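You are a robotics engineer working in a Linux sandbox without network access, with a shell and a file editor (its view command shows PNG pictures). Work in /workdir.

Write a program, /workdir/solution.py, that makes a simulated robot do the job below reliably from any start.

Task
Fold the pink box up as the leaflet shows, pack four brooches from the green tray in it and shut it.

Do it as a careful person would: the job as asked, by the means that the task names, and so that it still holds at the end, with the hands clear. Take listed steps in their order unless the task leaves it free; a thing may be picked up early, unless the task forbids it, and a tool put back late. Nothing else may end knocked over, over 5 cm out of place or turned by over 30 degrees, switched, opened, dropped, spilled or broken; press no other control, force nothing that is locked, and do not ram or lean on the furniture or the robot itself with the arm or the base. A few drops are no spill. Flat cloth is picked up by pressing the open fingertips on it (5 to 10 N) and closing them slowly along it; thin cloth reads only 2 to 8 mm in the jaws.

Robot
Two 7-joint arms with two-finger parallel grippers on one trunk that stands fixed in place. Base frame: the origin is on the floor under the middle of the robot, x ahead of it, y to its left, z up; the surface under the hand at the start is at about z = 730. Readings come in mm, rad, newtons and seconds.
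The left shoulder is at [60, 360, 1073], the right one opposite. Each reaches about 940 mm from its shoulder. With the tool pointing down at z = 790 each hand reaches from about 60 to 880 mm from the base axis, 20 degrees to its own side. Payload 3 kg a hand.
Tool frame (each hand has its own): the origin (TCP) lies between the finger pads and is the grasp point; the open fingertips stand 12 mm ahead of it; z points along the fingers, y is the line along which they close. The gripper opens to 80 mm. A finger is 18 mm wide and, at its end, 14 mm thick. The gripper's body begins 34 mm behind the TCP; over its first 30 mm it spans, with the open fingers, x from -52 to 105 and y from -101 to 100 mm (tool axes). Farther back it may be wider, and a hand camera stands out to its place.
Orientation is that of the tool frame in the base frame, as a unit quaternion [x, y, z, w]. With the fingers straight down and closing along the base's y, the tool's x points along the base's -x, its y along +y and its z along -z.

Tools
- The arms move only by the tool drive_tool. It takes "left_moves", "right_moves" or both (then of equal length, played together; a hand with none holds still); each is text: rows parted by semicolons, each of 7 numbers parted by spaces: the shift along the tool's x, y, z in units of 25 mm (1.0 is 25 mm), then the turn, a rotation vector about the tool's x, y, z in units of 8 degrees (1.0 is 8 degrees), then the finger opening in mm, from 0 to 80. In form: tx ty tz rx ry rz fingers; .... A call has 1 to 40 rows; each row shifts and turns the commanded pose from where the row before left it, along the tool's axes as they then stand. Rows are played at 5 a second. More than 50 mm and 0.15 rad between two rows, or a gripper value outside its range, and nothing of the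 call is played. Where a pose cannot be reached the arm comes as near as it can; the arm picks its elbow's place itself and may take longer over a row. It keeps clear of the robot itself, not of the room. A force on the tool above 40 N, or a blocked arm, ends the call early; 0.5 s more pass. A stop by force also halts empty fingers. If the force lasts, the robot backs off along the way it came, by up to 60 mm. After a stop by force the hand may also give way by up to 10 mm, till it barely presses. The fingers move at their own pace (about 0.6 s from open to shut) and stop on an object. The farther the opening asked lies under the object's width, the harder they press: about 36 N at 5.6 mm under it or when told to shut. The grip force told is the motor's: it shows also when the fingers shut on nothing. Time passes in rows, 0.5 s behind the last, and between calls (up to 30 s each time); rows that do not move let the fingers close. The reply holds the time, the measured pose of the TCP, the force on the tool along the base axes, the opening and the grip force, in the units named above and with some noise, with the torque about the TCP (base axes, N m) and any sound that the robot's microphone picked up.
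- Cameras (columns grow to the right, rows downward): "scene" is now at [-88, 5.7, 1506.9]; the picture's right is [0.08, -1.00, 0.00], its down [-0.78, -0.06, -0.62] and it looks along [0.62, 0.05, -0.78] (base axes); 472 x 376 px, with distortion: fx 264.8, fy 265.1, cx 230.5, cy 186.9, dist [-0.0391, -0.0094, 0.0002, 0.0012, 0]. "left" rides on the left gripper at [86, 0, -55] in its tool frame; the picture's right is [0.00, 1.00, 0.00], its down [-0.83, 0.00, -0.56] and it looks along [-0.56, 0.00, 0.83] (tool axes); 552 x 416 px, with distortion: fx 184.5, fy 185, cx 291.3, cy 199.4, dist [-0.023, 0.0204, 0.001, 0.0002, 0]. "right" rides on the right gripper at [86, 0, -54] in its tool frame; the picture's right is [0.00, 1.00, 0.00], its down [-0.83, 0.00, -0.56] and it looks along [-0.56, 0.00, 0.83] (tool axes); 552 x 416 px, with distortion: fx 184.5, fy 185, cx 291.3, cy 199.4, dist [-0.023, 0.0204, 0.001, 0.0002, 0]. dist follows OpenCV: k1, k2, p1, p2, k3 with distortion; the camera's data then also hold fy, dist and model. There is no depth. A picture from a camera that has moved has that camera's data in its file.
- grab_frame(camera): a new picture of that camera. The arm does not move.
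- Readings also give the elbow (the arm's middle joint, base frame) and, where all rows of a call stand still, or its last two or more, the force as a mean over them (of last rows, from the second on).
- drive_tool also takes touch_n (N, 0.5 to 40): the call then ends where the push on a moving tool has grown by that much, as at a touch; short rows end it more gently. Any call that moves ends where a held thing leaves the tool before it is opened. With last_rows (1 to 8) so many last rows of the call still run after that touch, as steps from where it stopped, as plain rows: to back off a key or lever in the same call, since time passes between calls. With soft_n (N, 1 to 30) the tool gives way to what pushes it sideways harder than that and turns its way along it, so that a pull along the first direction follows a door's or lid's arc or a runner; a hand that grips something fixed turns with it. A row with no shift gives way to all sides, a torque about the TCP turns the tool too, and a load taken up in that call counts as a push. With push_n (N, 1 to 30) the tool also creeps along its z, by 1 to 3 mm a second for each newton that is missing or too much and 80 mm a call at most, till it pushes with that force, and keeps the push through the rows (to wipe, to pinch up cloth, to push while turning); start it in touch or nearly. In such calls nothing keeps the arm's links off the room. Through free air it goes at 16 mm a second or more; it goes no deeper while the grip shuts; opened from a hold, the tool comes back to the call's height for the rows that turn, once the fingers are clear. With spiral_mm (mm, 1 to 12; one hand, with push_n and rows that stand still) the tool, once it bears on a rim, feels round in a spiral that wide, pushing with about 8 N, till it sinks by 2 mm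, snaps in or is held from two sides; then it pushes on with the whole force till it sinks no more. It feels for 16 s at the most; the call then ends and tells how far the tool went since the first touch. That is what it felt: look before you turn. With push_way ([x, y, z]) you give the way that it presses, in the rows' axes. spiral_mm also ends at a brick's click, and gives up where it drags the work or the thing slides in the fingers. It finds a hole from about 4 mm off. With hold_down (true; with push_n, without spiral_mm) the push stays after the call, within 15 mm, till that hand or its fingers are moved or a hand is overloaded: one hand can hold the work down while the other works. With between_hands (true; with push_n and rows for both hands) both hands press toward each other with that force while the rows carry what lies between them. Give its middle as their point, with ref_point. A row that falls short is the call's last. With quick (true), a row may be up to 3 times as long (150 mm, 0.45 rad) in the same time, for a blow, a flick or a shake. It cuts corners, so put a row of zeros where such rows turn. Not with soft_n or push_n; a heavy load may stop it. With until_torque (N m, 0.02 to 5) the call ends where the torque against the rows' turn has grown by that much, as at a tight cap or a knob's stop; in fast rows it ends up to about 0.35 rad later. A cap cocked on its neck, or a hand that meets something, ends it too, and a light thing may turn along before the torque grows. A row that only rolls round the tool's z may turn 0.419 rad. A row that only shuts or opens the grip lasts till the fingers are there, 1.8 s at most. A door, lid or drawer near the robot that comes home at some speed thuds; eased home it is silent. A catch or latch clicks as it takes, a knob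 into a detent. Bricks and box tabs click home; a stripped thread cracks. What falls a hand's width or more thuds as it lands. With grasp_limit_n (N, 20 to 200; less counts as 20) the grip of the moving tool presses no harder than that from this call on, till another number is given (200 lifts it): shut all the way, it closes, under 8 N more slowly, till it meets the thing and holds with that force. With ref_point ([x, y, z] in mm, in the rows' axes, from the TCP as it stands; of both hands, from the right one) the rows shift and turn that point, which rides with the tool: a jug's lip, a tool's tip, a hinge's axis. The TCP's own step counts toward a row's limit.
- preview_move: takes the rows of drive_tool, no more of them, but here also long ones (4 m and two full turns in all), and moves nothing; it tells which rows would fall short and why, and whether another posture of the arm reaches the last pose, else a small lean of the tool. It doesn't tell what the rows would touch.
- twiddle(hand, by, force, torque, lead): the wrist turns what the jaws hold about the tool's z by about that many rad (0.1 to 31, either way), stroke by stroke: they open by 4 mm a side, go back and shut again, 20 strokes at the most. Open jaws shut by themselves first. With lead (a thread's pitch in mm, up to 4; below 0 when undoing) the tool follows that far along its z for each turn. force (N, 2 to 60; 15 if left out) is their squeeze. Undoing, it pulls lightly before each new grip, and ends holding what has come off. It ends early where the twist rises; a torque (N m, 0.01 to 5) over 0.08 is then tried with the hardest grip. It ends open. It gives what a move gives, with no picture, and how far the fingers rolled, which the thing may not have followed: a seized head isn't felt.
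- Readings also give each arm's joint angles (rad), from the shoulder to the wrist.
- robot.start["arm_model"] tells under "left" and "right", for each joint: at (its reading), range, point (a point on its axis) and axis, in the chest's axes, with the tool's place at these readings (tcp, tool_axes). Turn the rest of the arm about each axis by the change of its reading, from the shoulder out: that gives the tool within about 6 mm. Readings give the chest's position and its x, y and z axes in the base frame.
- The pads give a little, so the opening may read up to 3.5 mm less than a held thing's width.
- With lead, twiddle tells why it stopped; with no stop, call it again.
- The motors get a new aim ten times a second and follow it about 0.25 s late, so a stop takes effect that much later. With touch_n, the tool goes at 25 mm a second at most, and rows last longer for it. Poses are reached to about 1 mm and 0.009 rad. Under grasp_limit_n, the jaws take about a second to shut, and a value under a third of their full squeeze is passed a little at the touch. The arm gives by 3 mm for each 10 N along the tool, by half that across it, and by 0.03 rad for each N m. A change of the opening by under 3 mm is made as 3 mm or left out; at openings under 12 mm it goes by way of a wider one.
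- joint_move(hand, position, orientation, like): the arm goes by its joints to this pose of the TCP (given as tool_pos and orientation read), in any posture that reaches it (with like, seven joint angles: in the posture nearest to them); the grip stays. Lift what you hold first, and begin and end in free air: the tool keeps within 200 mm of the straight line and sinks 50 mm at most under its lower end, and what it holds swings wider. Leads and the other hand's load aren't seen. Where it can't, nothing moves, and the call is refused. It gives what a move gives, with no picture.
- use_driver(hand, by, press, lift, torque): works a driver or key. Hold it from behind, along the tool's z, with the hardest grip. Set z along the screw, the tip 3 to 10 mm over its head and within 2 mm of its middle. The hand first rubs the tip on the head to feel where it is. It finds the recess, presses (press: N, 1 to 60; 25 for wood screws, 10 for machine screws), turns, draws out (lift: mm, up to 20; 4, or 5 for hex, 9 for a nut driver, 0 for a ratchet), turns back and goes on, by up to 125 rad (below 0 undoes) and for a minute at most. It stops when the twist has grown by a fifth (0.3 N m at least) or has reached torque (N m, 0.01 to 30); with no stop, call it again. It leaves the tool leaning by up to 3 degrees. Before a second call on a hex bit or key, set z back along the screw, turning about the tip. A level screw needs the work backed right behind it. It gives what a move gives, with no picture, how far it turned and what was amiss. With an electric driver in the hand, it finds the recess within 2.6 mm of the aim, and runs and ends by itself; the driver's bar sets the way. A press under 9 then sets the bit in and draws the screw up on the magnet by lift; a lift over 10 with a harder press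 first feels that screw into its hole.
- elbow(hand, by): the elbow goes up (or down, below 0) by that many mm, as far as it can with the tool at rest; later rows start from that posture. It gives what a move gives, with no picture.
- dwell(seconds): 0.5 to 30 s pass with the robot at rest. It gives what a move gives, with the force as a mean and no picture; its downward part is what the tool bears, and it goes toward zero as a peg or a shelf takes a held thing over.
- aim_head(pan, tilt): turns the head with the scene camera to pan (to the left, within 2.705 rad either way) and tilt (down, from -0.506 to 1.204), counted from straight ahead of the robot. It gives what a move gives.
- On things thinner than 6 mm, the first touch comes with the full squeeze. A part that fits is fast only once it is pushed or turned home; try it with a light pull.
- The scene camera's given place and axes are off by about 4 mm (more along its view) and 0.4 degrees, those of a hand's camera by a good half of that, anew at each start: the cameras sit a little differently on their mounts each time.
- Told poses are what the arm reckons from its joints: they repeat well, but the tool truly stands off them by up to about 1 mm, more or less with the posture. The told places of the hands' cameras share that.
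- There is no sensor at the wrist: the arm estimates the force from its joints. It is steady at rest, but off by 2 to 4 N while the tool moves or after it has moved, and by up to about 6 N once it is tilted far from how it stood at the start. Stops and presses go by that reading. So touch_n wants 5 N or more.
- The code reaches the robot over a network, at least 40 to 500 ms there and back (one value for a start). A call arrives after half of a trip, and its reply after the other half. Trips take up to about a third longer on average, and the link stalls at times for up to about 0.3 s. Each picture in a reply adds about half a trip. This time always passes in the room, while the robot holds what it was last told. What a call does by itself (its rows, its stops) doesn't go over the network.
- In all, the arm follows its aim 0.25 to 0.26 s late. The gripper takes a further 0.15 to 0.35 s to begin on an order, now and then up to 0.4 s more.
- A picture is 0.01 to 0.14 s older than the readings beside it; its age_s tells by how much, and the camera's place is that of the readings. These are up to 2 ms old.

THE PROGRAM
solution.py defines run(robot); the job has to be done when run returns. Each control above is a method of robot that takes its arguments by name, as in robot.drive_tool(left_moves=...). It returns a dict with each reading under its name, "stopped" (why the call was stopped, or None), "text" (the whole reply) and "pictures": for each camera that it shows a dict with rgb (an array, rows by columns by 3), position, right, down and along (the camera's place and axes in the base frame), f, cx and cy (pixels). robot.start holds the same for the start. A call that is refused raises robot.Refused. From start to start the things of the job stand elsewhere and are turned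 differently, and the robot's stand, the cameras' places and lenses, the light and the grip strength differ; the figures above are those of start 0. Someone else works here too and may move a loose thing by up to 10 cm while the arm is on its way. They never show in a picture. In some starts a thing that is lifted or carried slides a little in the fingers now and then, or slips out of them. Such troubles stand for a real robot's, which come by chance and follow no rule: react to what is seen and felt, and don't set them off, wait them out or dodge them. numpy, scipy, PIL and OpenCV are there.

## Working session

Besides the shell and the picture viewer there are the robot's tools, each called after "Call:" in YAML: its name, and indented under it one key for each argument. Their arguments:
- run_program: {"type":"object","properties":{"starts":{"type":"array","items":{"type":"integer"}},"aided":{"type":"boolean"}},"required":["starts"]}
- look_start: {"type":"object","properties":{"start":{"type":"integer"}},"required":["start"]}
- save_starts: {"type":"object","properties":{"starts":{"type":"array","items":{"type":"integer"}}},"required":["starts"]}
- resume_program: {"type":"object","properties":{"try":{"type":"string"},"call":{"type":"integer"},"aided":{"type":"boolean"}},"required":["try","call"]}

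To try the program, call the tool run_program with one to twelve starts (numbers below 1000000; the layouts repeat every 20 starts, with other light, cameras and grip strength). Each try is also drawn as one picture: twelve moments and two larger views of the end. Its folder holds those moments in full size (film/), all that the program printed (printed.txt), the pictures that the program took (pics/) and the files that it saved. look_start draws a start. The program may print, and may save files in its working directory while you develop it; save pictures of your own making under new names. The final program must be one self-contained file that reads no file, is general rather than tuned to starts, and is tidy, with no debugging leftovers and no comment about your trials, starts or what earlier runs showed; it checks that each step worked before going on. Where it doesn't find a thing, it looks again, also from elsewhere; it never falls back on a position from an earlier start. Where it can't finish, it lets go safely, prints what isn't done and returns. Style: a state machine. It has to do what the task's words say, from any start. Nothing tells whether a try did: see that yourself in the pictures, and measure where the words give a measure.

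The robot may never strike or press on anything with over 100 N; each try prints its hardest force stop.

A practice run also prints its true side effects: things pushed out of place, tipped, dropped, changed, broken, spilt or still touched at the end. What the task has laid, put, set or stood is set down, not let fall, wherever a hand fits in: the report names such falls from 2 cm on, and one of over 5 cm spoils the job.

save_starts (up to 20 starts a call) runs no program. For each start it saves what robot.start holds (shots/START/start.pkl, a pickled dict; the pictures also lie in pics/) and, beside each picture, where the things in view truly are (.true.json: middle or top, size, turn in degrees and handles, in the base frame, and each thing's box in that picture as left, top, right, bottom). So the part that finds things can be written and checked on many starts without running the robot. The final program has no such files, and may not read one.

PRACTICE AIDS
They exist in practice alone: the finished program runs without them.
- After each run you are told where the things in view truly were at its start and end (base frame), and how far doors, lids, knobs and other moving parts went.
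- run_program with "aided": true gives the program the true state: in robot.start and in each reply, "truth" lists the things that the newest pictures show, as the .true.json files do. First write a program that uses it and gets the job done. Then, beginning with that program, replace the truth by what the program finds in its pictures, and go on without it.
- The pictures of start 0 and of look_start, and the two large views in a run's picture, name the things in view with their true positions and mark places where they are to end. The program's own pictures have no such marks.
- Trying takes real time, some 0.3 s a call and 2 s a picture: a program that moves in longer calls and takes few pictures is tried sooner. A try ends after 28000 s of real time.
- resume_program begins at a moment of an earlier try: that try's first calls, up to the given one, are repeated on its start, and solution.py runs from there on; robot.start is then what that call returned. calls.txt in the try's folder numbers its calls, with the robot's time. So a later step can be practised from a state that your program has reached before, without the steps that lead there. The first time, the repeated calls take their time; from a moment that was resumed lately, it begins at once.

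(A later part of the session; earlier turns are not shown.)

```bash
cd /workdir && cat src/d_job.py
```

```text
# ------------------------------------------------------------------ the job

BROOCHES = 4
HEAD_AIMS = ((0.3, 0.9), (-0.15, 0.9), (0.1, 0.9), (0.1, 1.1))
LOCKED = dict.fromkeys([*ROLLED, *map(side_name, SIDES), *(ear_name(side, -1) for side in SIDES)], 89.5)
Crease = namedtuple('Crease', 'name depth outward lifter pusher')


class Job:
    """A state machine: each state does one step, and 'assess' looks at the result and picks the next."""

    TRIES = 7

    def __init__(self, robot):
        self.robot, self.arms = robot, Arms(robot)
        over_table = (self.arms.aim['left'].position + self.arms.aim['right'].position) / 2
        self.cameras = {name: Camera(name, shot, over_table) for name, shot in robot.start['pictures'].items()}
        self.box = self.tray = self.table_edge = self.doubted = None
        self.calibrated = False
        self.touched, self.packed = [], []
        self.tries = Counter()

    def run(self):
        state = (self.survey,)
        while state:
            self.tries[state] += state[0] != self.assess
            if self.tries[state] > self.TRIES:
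                return self.give_up()
            try:
                state = state[0](*state[1:])
            except Setback as setback:
                print(f'{state[0].__name__}: {setback}')
                self.let_go()
                state = (self.survey if state[0] in (self.survey, self.calibrate, self.assess) else self.assess,)

    def let_go(self):
        """Set down what is carried, open the jaws and raise both hands."""
        arms = self.arms
        try:
            if self.holds_brooch():
                aim = arms.aim['right']
                arms.move(right=[lifted(aim, TABLE + 19 - aim.position[2])], step=4, touch_n=8, may_stop=True)
                self.release_brooch()
            for hand in HANDS.values():
                if arms.aim[hand].opening < 30 and arms.opening(hand) > 1:
                    arms.grip(hand, arms.opening(hand) + 20, may_stop=True)
            arms.move(**{hand: [lifted(aim, max(0, TABLE + 200 - aim.position[2]))]
                         for hand, aim in arms.aim.items()}, step=15, may_stop=True)
        except Setback as setback:
            print(f'let_go: {setback}')

    def give_up(self):
        self.let_go()
        steps = (('the box is not folded up', self.box and self.locked() and self.box['back wall'] > 15),
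                 (f'only {len(self.packed)} of {BROOCHES} brooches are packed', len(self.packed) >= BROOCHES),
                 ('the lid is not shut', self.box and self.shut()))
        print('Not done:', '; '.join(what for what, done in steps if not done))

    # ---- looking

    def view(self, name):
        return View(self.cameras[name], self.robot.grab_frame(camera=name)['pictures'][name])

    def survey(self):
        """Find the box, the tray and the table's edge in the head's picture; look elsewhere if that failed."""
        attempt = self.tries[self.survey,]
        if attempt > 1:
            self.arms.move(**{hand: [Pose(vec(520, side * 430, TABLE + 300), DOWN, 80)] for side, hand in HANDS.items()})
            self.arms.raise_elbow()
            pan, tilt = HEAD_AIMS[attempt % len(HEAD_AIMS)]
            self.robot.aim_head(pan=pan, tilt=tilt)
        view = self.view('scene')
        table_edge, tray = find_table_edge(view), find_tray(view)
        guess = self.box or Box({'x': table_edge + 200, 'y': 0, 'yaw': 0})
        box = fit_box([view], search_box([view], guess, 400, range(-180, 180, 4)), {}, reaches=(4, 3, 3))
        if agreement([view], box) < 0.5 or not len(tray):
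            raise Setback('the box or the tray is not in sight')
        self.table_edge, self.tray, self.box = table_edge, tray, box
        return (self.assess if self.calibrated else self.calibrate,)

    def parked(self, axes=across(-1, 20)):
        return self.box.tool((-20, -200, 160), axes)

    def make_way(self):
        self.arms.move(left=[self.box.tool((0, 300, 210), across(1, 0))])

    def overview(self):
        """Both hands' pictures of the box, the left one from above the part being worked on."""
        at_lid = self.locked() and self.box['back wall'] < 15
        above = self.box.tool((0, 160 if at_lid else 50, 210), across(1, 0))
        self.arms.move(right=[self.parked()])
        self.arms.move(left=[above] * 2)
        self.arms.raise_elbow()
        return [self.view('left'), self.view('right')]

    def locate(self):
        """Fit the box to new pictures; where it has moved far, look again from the new place."""
        for _ in range(3):
            views = self.overview()
            box = track_box(views, self.box, self.touched)
            if misfit(views[0], box) < 1 and agreement(views, box) > 0.55:
                self.box, moved = box, np.linalg.norm(box.origin - self.box.origin)
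                if moved < 40:
                    self.touched = []
                    return views
            else:
                self.box = self.box.changed({key: box[key] for key in ('x', 'y', 'yaw')})
        raise Setback('the box is not where it was')

    def seems_moved(self, hand, slack):
        """A last look before the touch, for someone may have moved the box; a place just checked again stands."""
        doubted, self.doubted = self.doubted, None
        if doubted is None or np.linalg.norm(doubted - self.box.origin) > 5:
            if misfit(self.view(hand), self.box, slack) > 1:
                self.doubted = self.box.origin
        return self.doubted is not None

    def confirm(self, hand='left'):
        if self.seems_moved(hand, 7):
            raise Setback('the box seems to have been moved')

    def calibrate(self):
        """Learn how the hands' cameras sit, from pictures of the flat blank taken from opposite sides."""
        cameras, views = [self.cameras[hand] for hand in HANDS.values()], []
        self.make_way()
        for pose in (self.box.tool((-10, -50, 190), DOWN), self.parked()):
            self.arms.move(right=[within_reach(-1, pose)] * 3)
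            views.append(self.view('right'))
        for point, axes in (((0, 70, 210), across(-1, 0)), ((-10, 70, 210), DOWN), ((0, 50, 210), across(1, 0))):
            self.arms.move(left=[self.box.tool(point, axes)] * 3)
            views.append(self.view('left'))
        box = search_box(views[-1:], self.box, 130, range(-30, 31, 3))
        box = fit_box(views, box, {}, cameras, reaches=(18, 12, 8, 5, 3, 3))
        if min(agreement([view], box) for view in views) < 0.65:
            for camera in cameras:
                camera.mount = np.zeros(6)
            raise Setback('the pictures of the blank disagree')
        self.box, self.calibrated = box, True
        return self.decide()

    # ---- deciding

    def locked(self):
        return self.box['front wall'] > 70

    def shut(self):
        return self.box['back wall'] > 80 and self.box['lid'] > 80

    def assess(self):
        views = self.locate()
        if self.locked():
            self.box = self.box.changed(LOCKED)
        if self.locked() and self.box['lid'] < 30:
            self.packed = self.brooches_inside(views[0])
        return self.decide()

    def decide(self):
        """The first step that is not done yet."""
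        box = self.box
        if self.holds_brooch():
            return self.stow_brooch, len(self.packed)
        if self.locked() and self.arms.clicks < 2 and self.tries[self.press_tabs,] < 3:
            return (self.press_tabs,)
        if box['back wall'] < 15 and not self.well_placed():
            return (self.slide_box if box[side_name(1)] > 60 else self.slide_blank,)
        if not self.locked():
            for side in SIDES:
                ears_in = max(box[ear_name(side, end)] for end in ENDS) > 20
                if box[side_name(side)] < 75 - 3 * self.tries[self.fold_side, side] and not ears_in:
                    return self.fold_side, side
            for side in SIDES:
                for end in (-1, 1):
                    if box[ear_name(side, end)] < 50:
                        return self.fold_ear, side, end
            return (self.lock_front,)
        if box['back wall'] < 15:
            for side in SIDES:
                if box[wing_name(side)] < 82:
                    return self.fold_wing, side
            if box['flap'] < 55:
                return (self.fold_flap,)
            return (self.raise_back_wall,)
        if len(self.packed) < BROOCHES:
            return self.fetch_brooch, len(self.packed)
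        if not self.shut():
            return (self.shut_lid,)
        print('The box is folded, packed and shut.')
        return None

    def expect(self, folds):
        self.touched += [name for name in folds if name not in self.touched]
        self.box = self.box.changed(folds)

    # ---- placing the box

    def work_place(self):
        """Square to the table's near edge, where both hands reach it, and clear of the tray."""
        least_x, least_y, room = (430, 90, 110) if self.locked() else (452, 160, 240)
        x = max(least_x, self.table_edge + 100)
        in_the_way = self.tray[self.tray[:, 0] < x + 160, 1]
        return self.box.changed({'x': x, 'y': max([least_y, *in_the_way + room]), 'yaw': 0})

    def well_placed(self):
        slack = 2 if self.box[side_name(1)] > 5 and not self.locked() or self.box[wing_name(1)] > 5 else 1
        shift = np.abs(self.work_place().origin - self.box.origin)
        return shift[0] < 12 * slack and shift[1] < 20 * slack and abs(self.box['yaw']) < 4 * slack

    def way_to_work_place(self):
        """The box's places on the way there, in short steps; it moves toward the tray last."""
        goal, places = self.work_place(), [self.box]
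        for target in (goal.changed({'y': max(self.box['y'], goal['y'])}), goal):
            start = places[-1]
            count = int(np.linalg.norm(target.origin - start.origin) / 12 + abs(target['yaw'] - start['yaw']) / 3)
            places += [start.changed({key: start[key] + share * (target[key] - start[key]) for key in ('x', 'y', 'yaw')})
                       for share in np.linspace(0, 1, count + 2)[1:]]
        return places

    def slide_blank(self):
        """Press on both ends of the blank and draw it to its work place."""
        arms, places = self.arms, self.way_to_work_place()

        def touch(boxes, z, deeper=(0, 0)):
            return {HANDS[end]: [box.tool((0, v, z - more), across(end, 24), (9, 0, 12)) for box in boxes]
                    for end, v, more in zip(HANDS, (190, -150), deeper)}

        arms.move(**touch(places[:1], 70))
        self.confirm()
        arms.move(**touch(places[:1], 11), step=20)
        arms.settle('left', 'right')
        arms.move(**touch(places[:1], -1), step=3)
        deeper = [np.clip(2.5 - arms.lag(hand)[2], -3, 2) for hand in HANDS.values()]
        arms.move(**touch(places, -1, deeper), may_stop=True)
        self.box = min(places, key=lambda box: sum(np.linalg.norm(poses[0].position - arms.aim[hand].position)
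                                                   for hand, poses in touch([box], 0).items()))
        arms.move(**{hand: [lifted(aim, 95)] for hand, aim in arms.aim.items()}, step=20)
        return (self.assess,)

    def slide_box(self):
        """Take the box by its locked front wall, or else by its far side, and draw it to its work place."""
        arms, places = self.arms, self.way_to_work_place()
        hand, hold, opening = ('right', hold_front, 30) if self.locked() else ('left', hold_side, 44)
        if self.locked():
            self.make_way()
        arms.one(hand, [hold(self.box, opening, 90), hold(self.box, opening, 60)])
        self.confirm(hand)
        arms.settle(hand)
        arms.one(hand, [hold(self.box, opening)], step=20)
        self.pinch_wall(hand)
        arms.one(hand, [hold(box, 0) for box in places])
        self.box = places[-1]
        arms.grip(hand, opening)
        arms.one(hand, [hold(self.box, opening, 70)], step=20)
        return (self.assess,)

    # ---- creasing a panel

    def skim_height(self, crease):
        """Touch the card beside the hinge, to learn at what aim the fingertip just clears the table."""
        arms, at = self.arms, crease.lifter
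        arms.move(left=[at(-14, 10)], step=30)
        arms.settle('left')
        arms.move(left=[at(-14, 0)], step=2)
        skim = arms.lag('left')[2] - CARD + 1
        arms.move(left=[at(-14, 8), at(crease.depth + 9, 8)], step=12)
        return skim

    def lift_edge(self, crease, skim):
        """Feel for a flat panel's free edge, and lift it on the fingertip until the fold has set."""
        arms, depth, at = self.arms, crease.depth, crease.lifter
        z = skim - arms.lag('left')[2]
        arms.move(left=[at(depth + 9, z + 2), at(depth + 7, z)], step=1.5)
        free_lag, free_force, push = arms.lag('left'), arms.force('left'), 0
        for out in np.arange(depth + 5, depth - 13, -2):
            if push < 3:
                z -= 0.6 * np.clip(z + arms.lag('left')[2] - skim, -1, 1)
            arms.move(left=[at(out, z)], step=2)
            push = (arms.force('left') - free_force + 4.5 * (arms.lag('left') - free_lag)) @ crease.outward / 2
            if push > 7:
                break
        else:
            raise Setback(f'the edge of the {crease.name} was not felt')
        give = arms.lag('left') @ crease.outward
        hinge = out + give - depth
        arms.move(left=[at(*on_panel(hinge, depth - np.interp(angle, [0, 12, 56], [3.5, 4.5, 5]), angle, z))
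                        for angle in (0, 2, *range(6, 57, 5))])
        arms.move(left=[at(*on_panel(hinge, depth + 9, 50)), at(hinge + depth + 18, 30)], step=8)
        return hinge - 1

    def crease(self, crease, holder, press, finish):
        """Fold a panel up and past its place, for it springs back, while the right hand holds the card down."""
        arms, depth, at = self.arms, crease.depth, crease.pusher
        flat = self.box[crease.name] < 18
        arms.move(left=[crease.lifter(-14, 80) if flat else at(depth + 18, 80)],
                  right=[self.parked(self.box.axes.T @ holder.axes)])
        self.confirm()
        self.touched.append(crease.name)
        skim = self.skim_height(crease) if flat else None
        arms.move(right=[lifted(holder, 100), lifted(holder, 50), lifted(holder, 25), lifted(holder, 8)])
        arms.settle('right')
        arms.move(right=[lifted(holder, -press)], step=3)
        hinge = self.lift_edge(crease, skim) if flat else 0
        arms.move(left=[at(hinge + depth + out, z) for out, z in ((18, 24), (11, 12), (8, 4), (0, 4))], step=8)
        arms.move(left=[at(*on_panel(hinge, depth - 1.5, angle, -12)) for angle in range(24, 73, 6)])
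        finish(hinge)
        arms.move(right=[lifted(holder, 10), lifted(holder, 100)], step=25)

    def sideways(self, name, side, hinge, depth, lift_at, push_at):
        box = self.box

        def finger(v):
            return lambda out, z: box.tool((side * (hinge + out), v, z), across(1, 24), (9, -14 * side, 12))
< truncated lines 312-432 >
            return finger(-WALL_HINGE - out - np.interp(angle, [10, 40], [1, 0]), up - 10.5,
                          np.interp(angle, [10, 40], [5, 25]))

        arms.move(left=[hold_side(box, 44, 60)], right=[finger(-195, 120, 5), finger(-195, 70, 5)])
        self.confirm()
        self.touched += ROLLED
        arms.settle('left', 'right')
        arms.move(left=[hold_side(box, 44)], right=[finger(-190, 15, 5)], step=20)
        self.pinch_wall('left')
        arms.move(left=[hold_side(box, 0, 20)], right=[finger(-186, 4, 5)], step=5)
        arms.move(right=[raising(8)], step=3)
        arms.move(left=[hold_side(box, 0, up) for up in np.linspace(18, -1, 8)],
                  right=[raising(angle) for angle in range(9, 31, 3)])
        arms.move(right=[raising(angle) for angle in range(33, 76, 3)])
        arms.move(right=[finger(-72.5, 82, 25)], step=4)
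        arms.move(right=[self.rolling(angle) for angle in range(85, -1, -5)])

    def right_front_wall(self):
        """Push a front wall that is already curled over back upright, against the other hand's hold."""
        arms, box = self.arms, self.box

        def finger(v, z):
            return box.tool((TAB, v, z), along(-1, 25), (0, -31, 12), 62)

        arms.move(left=[hold_side(box, 44, 60)], right=[finger(-115, 120), finger(-115, 80)])
        self.confirm()
        self.touched += ROLLED
        arms.settle('left', 'right')
        arms.move(left=[hold_side(box, 44)], right=[finger(-115, 40)], step=20)
        self.pinch_wall('left')
        arms.move(right=[finger(-90, 40), finger(-73.5, 38), self.rolling(0)], step=4)

    def over_tab(self, v, z, opening):
        return self.box.tool((TAB, v, z), DOWN, opening=opening)

    def roll_inner_wall(self):
        """Swing the inner wall down and squeeze it against the front wall; its tabs slide over the base."""
        arms, jaws = self.arms, self.over_tab
        for first in (-5, -35):
            arc = [self.rolling(angle) for angle in range(first, first - 30, -5)]
            if not arms.move(right=arc, may_stop=True):
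                arms.move(right=arc[-1:], step=5)
        for z in (15, 10, 8, 8, 8):
            arms.move(right=[jaws(-68, z, 0)] * 4, step=3, may_stop=True)
            if 7 < arms.opening('right') < 10.7:
                return self.seat_tabs(z)
            arms.move(right=[jaws(-62, z, 22)] * 4 + [jaws(-62, min(z, 10), 22)], step=3, may_stop=True)
        arms.grip('right', 70, may_stop=True)
        raise Setback('the inner wall did not come upright')

    def seat_tabs(self, start):
        """Bear on the wall's top with the palm, and squeeze the tabs over their slots until both click in."""
        arms, jaws = self.arms, self.over_tab
        arms.move(right=[jaws(-67.5, start, 12.5)] * 3, may_stop=True)
        for z in (8, 6, 4, 2, 1, 0, -1):
            if z < 4 and arms.clicks < 2:
                arms.grip('right', 0, may_stop=True)
                arms.grip('right', 12.5, may_stop=True)
            if arms.clicks >= 2:
                break
            arms.move(right=[jaws(-67.5, z, 12.5)], step=2, may_stop=True)
        arms.move(right=[jaws(-67, 8, 12.5)] + [jaws(-67, 8, 40)] * 3 + [jaws(-67, 75, 40)], step=15)

    def press_tabs(self):
        """The tabs have not clicked: press the wall's top with the fingertips, or squeeze it anew, by turns."""
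        arms, jaws = self.arms, self.over_tab
        opening = 0 if self.tries[self.press_tabs,] % 2 else 44
        self.make_way()
        arms.move(right=[jaws(-66, 110, opening), jaws(-66, 75, opening)])
        self.confirm('right')
        self.touched += ROLLED
        arms.settle('right')
        if opening:
            arms.move(right=[jaws(-60, 60, opening), jaws(-60, 12, opening), jaws(-68, 12, 0)], step=10)
            self.pinch_wall('right')
            self.seat_tabs(12)
        else:
            arms.move(right=[jaws(-66, 58, 0)], step=20)
            for z in (42, 38):
                if arms.clicks < 2:
                    arms.move(right=[jaws(-66, z, 0)], step=2, may_stop=True)
            arms.move(right=[jaws(-66, z, 0) for z in (58, 110)], step=15)
        return (self.assess,)

    def raise_back_wall(self):
        """Tip the box by its front wall, slip a finger under the lid and swing lid and back wall up."""
        arms, box = self.arms, self.box

        def hold(tip, opening, up=0):
            return hold_front(box, opening, up, tip)

        def finger(v, z):
            return box.tool((100, v, z), across(1, 30), (-9, 0, 12), 80)

        def swing(angle):
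            return finger(*vec(WALL_HINGE, 1.5) + np.interp(angle, [12, 60, 80], [168, 158, 150]) * way(angle))

        arms.move(left=[finger(285, 100)], right=[hold(0, 30, 90), hold(0, 30, 60)])
        self.confirm()
        self.touched += ['back wall', 'lid']
        arms.settle('left', 'right')
        arms.move(left=[finger(285, 35)], right=[hold(0, 30)], step=20)
        self.pinch_wall('right')
        arms.move(right=[hold(tip, 0) for tip in range(2, 16, 2)])
        arms.move(left=[finger(236, 35)], step=15)
        arms.move(right=[hold(tip, 0) for tip in range(12, -1, -2)])
        arms.move(left=[swing(angle) for angle in range(16, 73, 4)])
        arms.move(left=[finger(v, z) for v, z in ((100, 120), (92, 90), (84, 65), (78, 60), (70, 58))], step=8)
        arms.move(left=[finger(100, 90), finger(160, 120), finger(230, 130), finger(250, 220)], step=15)
        arms.move(right=[hold(0, 30)] * 3 + [hold(0, 30, 70)], step=20)
        self.expect({'back wall': 36, 'lid': 0})
        return (self.assess,)

    # ---- packing

    def is_inside(self, place):
        u, v, _ = self.box.to_box(place)
        return abs(u) < SIDE_HINGE and abs(v) < WALL_HINGE

    def brooches_inside(self, view):
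        return [self.box.to_box(place)[:2] for place in find_brooches(view, self.box.origin, 110)
                if self.is_inside(place)]

    def holds_brooch(self):
        return self.arms.aim['right'].opening < 10 and 17 < self.arms.opening('right') < 42

    def loose_brooches(self, view, around, reach):
        return [place for place in find_brooches(view, around, reach)
                if not self.is_inside(place) and place[0] > self.table_edge]

    def search_brooches(self):
        """Look down on the tray, and failing that round about it, for brooches that are not in the box."""
        tray = vec(*self.tray.mean(0), TABLE)
        for over in (tray, (tray + self.box.origin) / 2, self.box.origin, tray - vec(0, 120, 0)):
            self.arms.move(right=[fingers_down(over, 190, 48)])
            for name, reach in (('right', 220), ('scene', 300)):
                places = self.loose_brooches(self.view(name), over, reach)
                if places:
                    return places
        raise Setback('no loose brooch is in sight')

    def finger_room(self, place, yaw, places):
        """How far the open fingers stay from the other brooches and from the box."""
        room = [12]
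        for finger in (place + turn_about((0, 0, 1), yaw) @ vec(0, 31 * side, 0) for side in SIDES):
            room += [np.linalg.norm(other - finger) - BROOCH_RADIUS - 10 for other in places if other is not place]
            room.append(max(np.abs(self.box.to_box(finger)[:2]) - (SIDE_HINGE, WALL_HINGE)) - 22)
        return min(room)

    def fetch_brooch(self, number):
        """Take the brooch with the most room round it, after a close look on the way."""
        arms, yaws = self.arms, (0, 30, -30, 60, 90, -60)
        self.make_way()
        places = self.search_brooches()
        place = max(places, key=lambda place: max(self.finger_room(place, yaw, places) for yaw in yaws))
        for _ in range(4):
            arms.move(right=[fingers_down(place + vec(25, 0, 0), 70, 48)])
            aimed, places = place, self.loose_brooches(self.view('right'), place, 130)
            if not places:
                break
            place = places[0]
            if np.linalg.norm(place - aimed) < 12:
                return self.grasp_brooch(place, max(yaws, key=lambda yaw: self.finger_room(place, yaw, places)), number)
        raise Setback('the brooch is not where it was')

    def grasp_brooch(self, place, yaw, number):
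        arms = self.arms
        arms.settle('right')
        arms.move(right=[fingers_down(place, 62, 48, yaw), fingers_down(place, 36, 48, yaw)], step=20)
        arms.move(right=[fingers_down(place, 11, 48, yaw)], step=6)
        if arms.lag('right')[2] > 4:
            raise Setback('a finger has come down on something')
        arms.grip('right', 0)
        arms.move(right=[fingers_down(place, 42, 0, yaw)], step=12)
        if not self.holds_brooch():
            raise Setback('the brooch is not between the jaws')
        return self.stow_brooch, number

    def free_place(self):
        """A place in the box, and the tool's axes there, with room for a brooch and both fingers."""
        sideways = [(0, 33), (0, -22)] + [(u, v) for u in (0, -24, 24) for v in range(-28, 34, 10)]
        lengthways = [(u, v) for v in (5, -8) for u in (44, -44, 22, -22)]
        places = [(vec(*at), across(-1, 0)) for at in sideways[:2]] + [(vec(*at), DOWN) for at in lengthways]
        places += [(vec(*at), across(-1, 0)) for at in sideways[2:]]

        def room(place):
            at, finger = place[0], 30 * place[1][:2, 1]
            return min([2] + [np.linalg.norm(other - spot) - BROOCH_RADIUS - size for other in self.packed
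                              for spot, size in ((at, BROOCH_RADIUS), (at + finger, 10), (at - finger, 10))])

        return max(places, key=room)

    def stow_brooch(self, number):
        """Carry the brooch low up to the box, lift it over the front wall and set it down inside."""
        arms, (at, axes) = self.arms, self.free_place()

        def carry(*waypoints, step=30):
            arms.move(right=[self.box.tool(point, axes) for point in waypoints], step=step)
            if not self.holds_brooch():
                raise Setback('the brooch has slipped out')

        self.make_way()
        if self.box.to_box(arms.aim['right'].position)[1] < -140:
            carry((20, -125, 42), (20, -115, 76), (*at, 76))
        else:
            arms.move(right=[lifted(arms.aim['right'], 34)], step=15)
            carry((*at, 76))
        if self.seems_moved('right', 12):
            return (self.assess,)
        arms.settle('right')
        carry((*at, 30), step=15)
        arms.move(right=[self.box.tool((*at, 9.5), axes)], step=4, touch_n=8, may_stop=True)
        self.release_brooch()
        arms.move(right=[lifted(arms.aim['right'], 70)], step=20)
        return (self.assess,)

    def release_brooch(self):
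        """Open wider than the brooch's back, which is broader than the blossom that the jaws hold."""
        self.arms.grip('right', max(2 * BROOCH_RADIUS, self.arms.opening('right')) + 10, may_stop=True)

    # ---- shutting

    def shut_lid(self):
        """The left hand swings the lid over; the right one steadies the box, then tucks the flap in."""
        arms, box = self.arms, self.box
        foot = vec(WALL_HINGE, 1.5)
        hinge = foot + WALL_HEIGHT * way(89)

        def swing(angle, radius):
            return box.tool((0, *foot + radius * way(angle)), along(1, 40), (0, -54, 12), 80)

        def push(angle):
            clear = 1.5 + max(0, 14 * way(140 - angle)[1])
            point = hinge + np.interp(angle, [95, 110, 135], [108, 98, 78]) * way(angle) + clear * way(angle - 90)
            return box.tool((6, *point), along(1, 40), (0, -40, 12), 80)

        def straddle(angle):
            back = foot + 40 * way(89) + 1.5 * way(-1)
            depth = 1.5 + (hinge - back) @ way(angle - 90)
            return box.tool((6, *back), along(1, 180 - angle + np.degrees(np.arcsin(depth / 80))), (0, 40, 12), 80)

        def steady(z, v=-68):
            return box.tool((0, v, z), across(-1, 40), (9, -47, 12), 80)

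        def finger(v, z):
            return box.tool((-8, v, z), across(-1, 30), (-9, -47, 12), 80)

        def tuck(angle, fold, radius=24):
            return finger(*hinge + LID_LENGTH * way(angle) + radius * way(angle + fold) + 1.5 * way(angle + fold - 90))

        lead = box['back wall'] + box['lid'] * 0.7 - 9
        arms.move(left=[box.tool((0, 330, 210), along(1, 40), opening=80), swing(lead + 5, 215)],
                  right=[steady(140), steady(75)])
        self.confirm('right')
        self.touched += ['back wall', 'lid']
        arms.settle('left', 'right')
        arms.move(left=[swing(lead, 168)], right=[steady(58)], step=15)
        arms.move(right=[steady(45)], step=3)
        arms.move(left=[swing(angle, np.interp(angle, [27, 60, 80], [168, 162, 160]))
                        for angle in np.arange(88, min(lead, 84), -4)[::-1]])
        arms.move(left=[push(angle) for angle in range(95, 136, 5)], step=10)
        arms.move(left=[straddle(angle) for angle in (140, 144, 148, 150)], step=4)
        arms.move(right=[steady(56), steady(66, -95), finger(-95, 100)], step=10)
        arms.move(left=[straddle(154)], right=[tuck(152, 60)], step=5)
        arms.move(right=[tuck(152, fold) for fold in range(67, 113, 5)], step=3)
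        closing = range(154, 169, 2)
        arms.move(left=[straddle(angle + 2) for angle in closing],
                  right=[tuck(angle, 113, np.interp(angle, [152, 168], [26, 17])) for angle in closing])
        arms.move(right=[finger(-80, 70), finger(-140, 100)], step=8)
        arms.move(left=[straddle(angle) for angle in range(172, 186, 2)], step=2)
        end = arms.aim['left']
        arms.move(left=[end._replace(position=end.position + box.axes @ shift)
                        for shift in (vec(0, 2, 4), vec(0, 4, 8), vec(0, 20, 70))], step=10)
        self.expect({'back wall': 90, 'lid': 92})
        self.box = self.box.changed({'flap': 88})
        return (self.assess,)


def hold_front(box, opening, up=0, tip=0):
    """The right hand's pose astride the locked front wall, with the box tipped up about that wall's foot."""
    turned = turn_about((1, 0, 0), tip)
    return box.tool(vec(0, -73, 0) + turned @ vec(0, 5, 34 + up), turned @ DOWN, (0, 0, 0), opening)


def hold_side(box, opening, up=0):
    """The left hand's pose astride the far side wall, leaning away from the other hand."""
    return box.tool((85, 42, 34 + up), turn_about((0, 1, 0), 6) @ across(1, 28), (0, 0, 0), opening)


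def fingers_down(place, height, opening, yaw=0):
    """The pose with the fingertips this high over a place on the table."""
    return Pose(place + vec(0, 0, height + 12), turn_about((0, 0, 1), yaw) @ DOWN, opening)


def on_panel(hinge, radius, angle, up=0):
    """Outward and upward place of a point on the underside of a panel that stands at this angle."""
    cos, sin = way(angle)
    return hinge + radius * cos + sin, 1.5 + radius * sin - 1.5 * cos + up


def run(robot):
    Job(robot).run()
```

```bash
cd /workdir && sed -n 305,436p src/d_job.py
```

```text
        arms.move(right=[lifted(holder, 10), lifted(holder, 100)], step=25)

    def sideways(self, name, side, hinge, depth, lift_at, push_at):
        box = self.box

        def finger(v):
            return lambda out, z: box.tool((side * (hinge + out), v, z), across(1, 24), (9, -14 * side, 12))

        return Crease(name, depth, box.axes[:, 0] * side, finger(lift_at), finger(push_at))

    def fold_side(self, side):
        crease = self.sideways(side_name(side), side, SIDE_HINGE, SIDE_HEIGHT, 25, 55)
        holder = self.box.tool((-28 * side, -55, CARD), along(-1, 22), (0, -14, 12))

        def finish(hinge):
            arc = [crease.pusher(*on_panel(hinge, np.interp(angle, [90, 140], [37, 42]), angle))
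                   for angle in range(80, 166, 5)]
            self.arms.move(left=arc + arc[-2:-7:-1] + arc[-5:] + arc[-1:] * 3)
            self.arms.move(left=[*arc[-3::-2], crease.pusher(hinge + 25, 45), crease.pusher(hinge + 25, 90)], step=12)

        self.crease(crease, holder, 12, finish)
        self.expect({crease.name: 79, **{ear_name(side, end): -10 for end in ENDS}})
        return (self.assess,)

    def lid_holder(self, side=1):
        return self.box.tool((-12 * side, 150, CARD), across(-1, 24), (8, 0, 12))

    def fold_wing(self, side):
        crease = self.sideways(wing_name(side), side, WING_HINGE, WING_DEPTH, 216, 216)
        depth, z = WING_DEPTH, 0.66 * WING_DEPTH

        def finish(hinge):
            for step, points in ((5, [(0, z), (-depth / 2, z), (-depth - 3, z - 3)]),
                                 (3, [(-depth - 3, 6)]),
                                 (10, [(-depth - 3, z), (-depth / 2, depth), (0, depth + 12), (0, 90)])):
                self.arms.move(left=[crease.pusher(hinge + out, up) for out, up in points], step=step)

        self.crease(crease, self.lid_holder(side), 10.5, finish)
        self.expect({crease.name: 90})
        return (self.assess,)

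    def fold_flap(self):
        """The flap is left a little open, so that it will bear on the front wall and keep the lid shut."""
        box, z = self.box, 0.66 * FLAP_DEPTH

        def lifter(out, z):
            return box.tool((40, FLAP_HINGE + out, z), DOWN, (0, -14, 12))

        def pusher(out, z):
            return box.tool((40, FLAP_HINGE + out, z), across(1, np.interp(out, [-30, 0], [24, 0])), (-9, 0, 12))

        def finish(hinge):
            self.arms.move(left=[pusher(hinge - 26.9, z)], step=3)
            self.arms.move(left=[pusher(hinge + FLAP_DEPTH, z), pusher(hinge + FLAP_DEPTH, 90)], step=10)

        self.crease(Crease('flap', FLAP_DEPTH, box.axes[:, 1], lifter, pusher), self.lid_holder(), 10.5, finish)
        self.expect({'flap': 70})
        return (self.assess,)

    # ---- ears and front wall

    def pinch_wall(self, hand):
        if not 0.3 < self.arms.grip(hand, 0) < 12:
            raise Setback('the wall is not between the jaws')

    def fold_ear(self, side, end):
        """One hand holds the side wall; the other sweeps the ear inward, its free finger outside the wall."""
        arms, box, sweeper, holder = self.arms, self.box, HANDS[end], HANDS[-end]

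        def hold(z, opening):
            return box.tool((side * SIDE_HINGE, -end * 38, z), across(-end, 20), (0, 0, 0), opening)

        def finger(u, v, z, opening):
            return box.tool((side * u, end * v, z), across(end, 20), (0, -side * end * (opening / 2 + 7), 12), opening)

        def sweep(angle, z=16):
            inward, outward = 40 * way(angle)[::-1]
            return finger(SIDE_HINGE - inward, EAR_HINGE + outward, z, np.interp(angle, [-20, 20, 90], [14, 20, 56]))

        above = {sweeper: sweep(-80, 90), holder: hold(95, 44)}
        arms.move(left=[above['left']], may_stop=True)
        arms.move(right=[above['right']])
        self.confirm()
        self.touched.append(ear_name(side, end))
        arms.settle('left', 'right')
        arms.move(**{sweeper: [sweep(-80)], holder: [hold(34, 44)]}, step=20)
        self.pinch_wall(holder)
        arms.one(sweeper, [sweep(angle) for angle in range(-70, 131, 10)])
        gap, rest = (6, 90) if end == 1 else (15, 82)  # the front ears are to bear on the front wall
        arms.one(sweeper, [finger(76 - gap, 42, 16, gap)] * 3, step=5)
        arms.one(sweeper, [sweep(130)] * 3, step=20)
        arms.one(sweeper, [*map(sweep, (120, 105, 90, 75, 60)), sweep(60, 90)], step=20)
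        arms.one(holder, [hold(34, 44)] * 3 + [hold(95, 44)], step=15)
        self.expect({ear_name(side, end): rest})
        return (self.assess,)

    def lock_front(self):
        """Raise the front wall against the ears, roll the inner wall over them and press its tabs home."""
        self.arms.clicks = 0
        if self.box['wall top'] + self.box['inner wall'] < 80:
            self.raise_front_wall()
        else:
            self.right_front_wall()
        box = self.box
        self.arms.move(left=[hold_side(box, 44)] * 3
                       + [hold_side(box, 44, 56), box.tool((82, 150, 120), across(1, 22), opening=44)], step=25)
        self.roll_inner_wall()
        self.expect({name: angle for name, angle in LOCKED.items() if 'ear' not in name})
        return (self.assess,)

    def rolling(self, angle):
        """One finger lays the inner wall over to this slope, while the other backs the front wall."""
        lean, normal = np.interp(angle, [-60, -10, 90], [0, 22, 25]), way(angle + 90)
        hinge = vec(-WALL_HINGE, 50.5) + 7 * way(np.clip(angle, 0, 90))
        pad = (hinge + np.interp(angle, [-60, -15], [44.5, 33]) * way(angle)
               + normal * (1.5 + 7 * abs(way(lean) @ normal)) - 7 * way(lean))
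        opening = np.clip((pad[0] + 73.5) / way(lean)[0], 40 if angle > 10 else 0, 80) if angle < 70 else 20
        return self.box.tool((TAB, *pad), along(-1, lean), (0, opening / 2, 12), opening)

    def raise_front_wall(self):
        """Tip the box by its far side, slip a finger under the front wall and swing that up."""
        arms, box = self.arms, self.box

        def finger(v, z, lean):
            return box.tool((TAB, v, z), along(-1, lean), (0, 14, 12))

        def raising(angle):
            out, up = 103 * way(angle)
            return finger(-WALL_HINGE - out - np.interp(angle, [10, 40], [1, 0]), up - 10.5,
                          np.interp(angle, [10, 40], [5, 25]))

        arms.move(left=[hold_side(box, 44, 60)], right=[finger(-195, 120, 5), finger(-195, 70, 5)])
```

```bash
cd /workdir && cat src/a_model.py src/c_arms.py
```

```text
"""Fold the pink box, pack four brooches from the green tray in it and shut it.

Lengths are in mm and angles in degrees.  The box frame lies on the table under
the middle of the box's base: v points toward the lid and u to the far side.
"""
from collections import Counter, namedtuple

import cv2
import numpy as np
from scipy.spatial.transform import Rotation

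TABLE = 730.0
DOWN = np.diag([-1.0, 1.0, -1.0])
Pose = namedtuple('Pose', 'position axes opening')


class Setback(Exception):
    """A step did not go as planned: let go, look again and decide anew."""


def vec(*values):
    return np.array(values, float)


def way(angle):
    return vec(np.cos(np.radians(angle)), np.sin(np.radians(angle)))


def turn_about(axis, angle):
    return cv2.Rodrigues(np.radians(angle) * np.asarray(axis, float))[0]


def along(end, lean):
    """Tool axes with the jaws closing along v, the wrist leaning to that end of the box."""
    return turn_about((1, 0, 0), -end * lean) @ DOWN


def across(end, lean):
    """Tool axes with the jaws closing along u, wrist and camera toward that end of the box."""
    return turn_about((1, 0, 0), -end * lean) @ turn_about((0, 0, 1), -90 * end) @ DOWN


# ------------------------------------------------------------------ the box

CARD = 3.0
SIDE_HINGE, SIDE_HEIGHT = 81.5, 48.2
EAR_HINGE = 68.0
WALL_HINGE, WALL_HEIGHT = 71.5, 49.0
TAB = 42.0
LID_LENGTH = 133.5
WING_HINGE, WING_DEPTH = 76.7, 39.0
FLAP_HINGE, FLAP_DEPTH = 254.0, 39.5
SIDES = {1: 'far', -1: 'near'}
ENDS = {1: 'back', -1: 'front'}
ROLLED = ('front wall', 'wall top', 'inner wall')
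Panel = namedtuple('Panel', 'parent hinge outward rim')


def side_name(side):
    return f'{SIDES[side]} side'


def wing_name(side):
    return f'{SIDES[side]} wing'


def ear_name(side, end):
    return f'{SIDES[side]} {ENDS[end]} ear'


def lay_out_blank():
    """The panels of the flat blank, each with its hinge and points round its rim."""
    panels = {}

    def add(name, parent, hinge, outward, corners):
        corners = np.array(corners, float)
        rim = [np.linspace(a, b, max(1, round(np.linalg.norm(b - a) / 6)), endpoint=False)
               for a, b in zip(corners, np.roll(corners, -1, 0))]
        panels[name] = Panel(parent, vec(*hinge, CARD / 2), vec(*outward, 0), np.vstack(rim))

    def add_strip(name, parent, v0, v1, u0, u1):
        add(name, parent, (0, v0), (0, np.sign(v1 - v0)), [(-u0, v0), (u0, v0), (u1, v1), (-u1, v1)])

    add_strip('base', None, -WALL_HINGE, WALL_HINGE, SIDE_HINGE, SIDE_HINGE)
    add_strip('front wall', 'base', -WALL_HINGE, -120.5, 80.5, 80.5)
    add_strip('wall top', 'front wall', -120.5, -127.5, 78, 78)
    tabbed = [(78, -127.5), (75.5, -173), (62, -173), (60, -176), (28, -176), (26, -173)]
    add('inner wall', 'wall top', (0, -127.5), (0, -1), tabbed + [(-u, v) for u, v in tabbed[::-1]])
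    add_strip('back wall', 'base', WALL_HINGE, 120.5, 80.5, 80.5)
    add_strip('lid', 'back wall', 120.5, FLAP_HINGE, WING_HINGE, WING_HINGE)
    add_strip('flap', 'lid', FLAP_HINGE, FLAP_HINGE + FLAP_DEPTH, 71, 60.5)
    for side in SIDES:
        wall = [(81.5, -68), (129.7, -68), (129.7, 68), (81.5, 68)]
        wing = [(76.7, 126.5), (86, 129.5), (100, 143), (109, 157), (116, 173.5), (116, 231), (76.7, 247)]
        ear = [(83.5, 68), (127.8, 68), (127.8, 106), (118, 126.5), (83.5, 126.5)]
        add(side_name(side), 'base', (side * SIDE_HINGE, 0), (side, 0), wall * vec(side, 1))
        add(wing_name(side), 'lid', (side * WING_HINGE, 0), (side, 0), wing * vec(side, 1))
        for end in ENDS:
            add(ear_name(side, end), side_name(side), (0, end * EAR_HINGE), (0, end), ear * vec(side, end))
    return panels


PANELS = lay_out_blank()


class Box:
    """Where the box lies ('x', 'y', 'yaw') and how far each of its panels is folded."""

    def __init__(self, state):
        self.state = {**dict.fromkeys(PANELS, 0.0), **state}
        self.origin = vec(self['x'], self['y'], TABLE)
        self.axes = turn_about((0, 0, 1), self['yaw'])

    def __getitem__(self, key):
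        return self.state[key]

    def changed(self, changes):
        return Box({**self.state, **changes})

    def to_base(self, point):
        return self.origin + self.axes @ np.asarray(point, float)

    def to_box(self, point):
        return (point - self.origin) @ self.axes

    def tool(self, point, axes, spot=(0, 0, 12), opening=0):
        """The pose that brings a spot of the tool to a point, with these axes (box frame)."""
        axes = self.axes @ axes
        return Pose(self.to_base(point) - axes @ vec(*spot), axes, opening)

    def faces(self, eye):
        """The rim of each panel's face that is turned to the eye, in the base frame."""
        frames, faces = {None: (self.axes, self.origin)}, []
        for name, panel in PANELS.items():
            axes, origin = frames[panel.parent]
            fold = turn_about((panel.outward[1], -panel.outward[0], 0), self[name])
            axes, origin = axes @ fold, origin + axes @ (panel.hinge - fold @ panel.hinge)
            frames[name] = axes, origin
            depth = CARD if (eye - origin) @ axes[:, 2] > CARD / 2 else 0
            faces.append(panel.rim @ axes[:, :2].T + origin + depth * axes[:, 2])
        return faces


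# ------------------------------------------------------------------- motion

HANDS = {1: 'left', -1: 'right'}


def lifted(pose, by):
    return pose._replace(position=pose.position + vec(0, 0, by))


def within_reach(side, pose):
    """The pose, drawn toward that hand's shoulder as far as need be."""
    out = vec(*pose.position[:2] - (60, 360 * side), 0)
    return pose._replace(position=pose.position - out * max(0, 1 - 750 / np.linalg.norm(out)))


class Arms:
    """Drives the hands through waypoints and remembers where each was last sent."""

    def __init__(self, robot):
        self.robot, self.reply, self.clicks = robot, robot.start, 0
        self.aim = {hand: self.measured(hand) for hand in HANDS.values()}

    def measured(self, hand):
        return Pose(vec(*self.reply[f'{hand}_tool_pos']),
                    Rotation.from_quat(self.reply[f'{hand}_orientation']).as_matrix(),
                    float(np.clip(self.reply[f'{hand}_opening'], 0, 80)))

    def opening(self, hand):
        return self.measured(hand).opening

    def force(self, hand):
        return vec(*self.reply[f'{hand}_contact_force'])

    def lag(self, hand):
        """How far the hand stands off its aim: the arm gives way under load."""
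        return self.measured(hand).position - self.aim[hand].position

    def settle(self, *hands):
        """Count further moves of these hands from where they stand."""
        for hand in hands:
            self.aim[hand] = self.measured(hand)._replace(opening=self.aim[hand].opening)

    def path(self, hand, waypoints, step, turn):
        last, poses, first = self.aim[hand], [], waypoints[0]
        if last.axes[:, 0] @ first.axes[:, 0] < -0.5:  # a half turn goes through the middle of the wrist's range
            waypoints = [Pose((last.position + first.position) / 2, DOWN, first.opening), *waypoints]
        for goal in waypoints:
            shift, twist = goal.position - last.position, Rotation.from_matrix(last.axes.T @ goal.axes).as_rotvec()
            count = max(1, int(np.ceil(max(np.linalg.norm(shift) / step,
                                           np.degrees(np.linalg.norm(twist)) / turn) - 1e-6)))
            poses += [Pose(last.position + shift * share, last.axes @ Rotation.from_rotvec(twist * share).as_matrix(),
                           goal.opening) for share in np.arange(1, count + 1) / count]
            last = goal
        return poses

    def rows(self, hand, poses):
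        rows = []
        for last, pose in zip([self.aim[hand], *poses], poses):
            twist = np.degrees(Rotation.from_matrix(last.axes.T @ pose.axes).as_rotvec())
            row = [*(pose.position - last.position) @ last.axes / 25, *twist / 8, pose.opening]
            rows.append(' '.join(f'{number:.5f}' for number in row))
        return '; '.join(rows)

    def move(self, left=(), right=(), step=45, turn=8, may_stop=False, **options):
        """Play the waypoints of both hands together; tell whether they ran to their end."""
        paths = {hand: self.path(hand, waypoints, step, turn)
                 for hand, waypoints in (('left', left), ('right', right)) if waypoints}
        length = max(map(len, paths.values()))
        for first in range(0, length, 40):
            parts = {hand: (path + path[-1:] * length)[first:min(first + 40, length)] for hand, path in paths.items()}
            try:
                self.reply = self.robot.drive_tool(
                    **{f'{hand}_moves': self.rows(hand, part) for hand, part in parts.items()}, **options)
            except self.robot.Refused as refusal:
                raise Setback(f'a move was refused ({refusal})') from None
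            self.clicks += str(self.reply.get('heard')).count('click')
            self.aim.update({hand: part[-1] for hand, part in parts.items()})
            short = [hand for hand in parts
                     if np.linalg.norm(self.lag(hand)) > 5 + 0.8 * np.linalg.norm(self.force(hand))]
            if self.reply['stopped'] or short:
                self.settle(*(HANDS.values() if self.reply['stopped'] and not may_stop else parts))
                if may_stop:
                    return False
                raise Setback(self.reply['stopped'] or f'the {short[0]} hand fell short')
        return True

    def raise_elbow(self):
        """Work near the left shoulder lets that elbow drift inward, in front of the head."""
        if self.reply['left_elbow'][1] < 280:
            try:
                self.reply = self.robot.elbow(hand='left', by=400)
            except self.robot.Refused as refusal:
                print(f'the elbow stays where it is ({refusal})')

    def one(self, hand, waypoints, **options):
        return self.move(**{hand: waypoints}, **options)

    def grip(self, hand, opening, **options):
        """Set the jaws where the hand stands and tell how wide they ended."""
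        self.one(hand, [self.aim[hand]._replace(opening=opening)] * 3, **options)
        return self.opening(hand)
```

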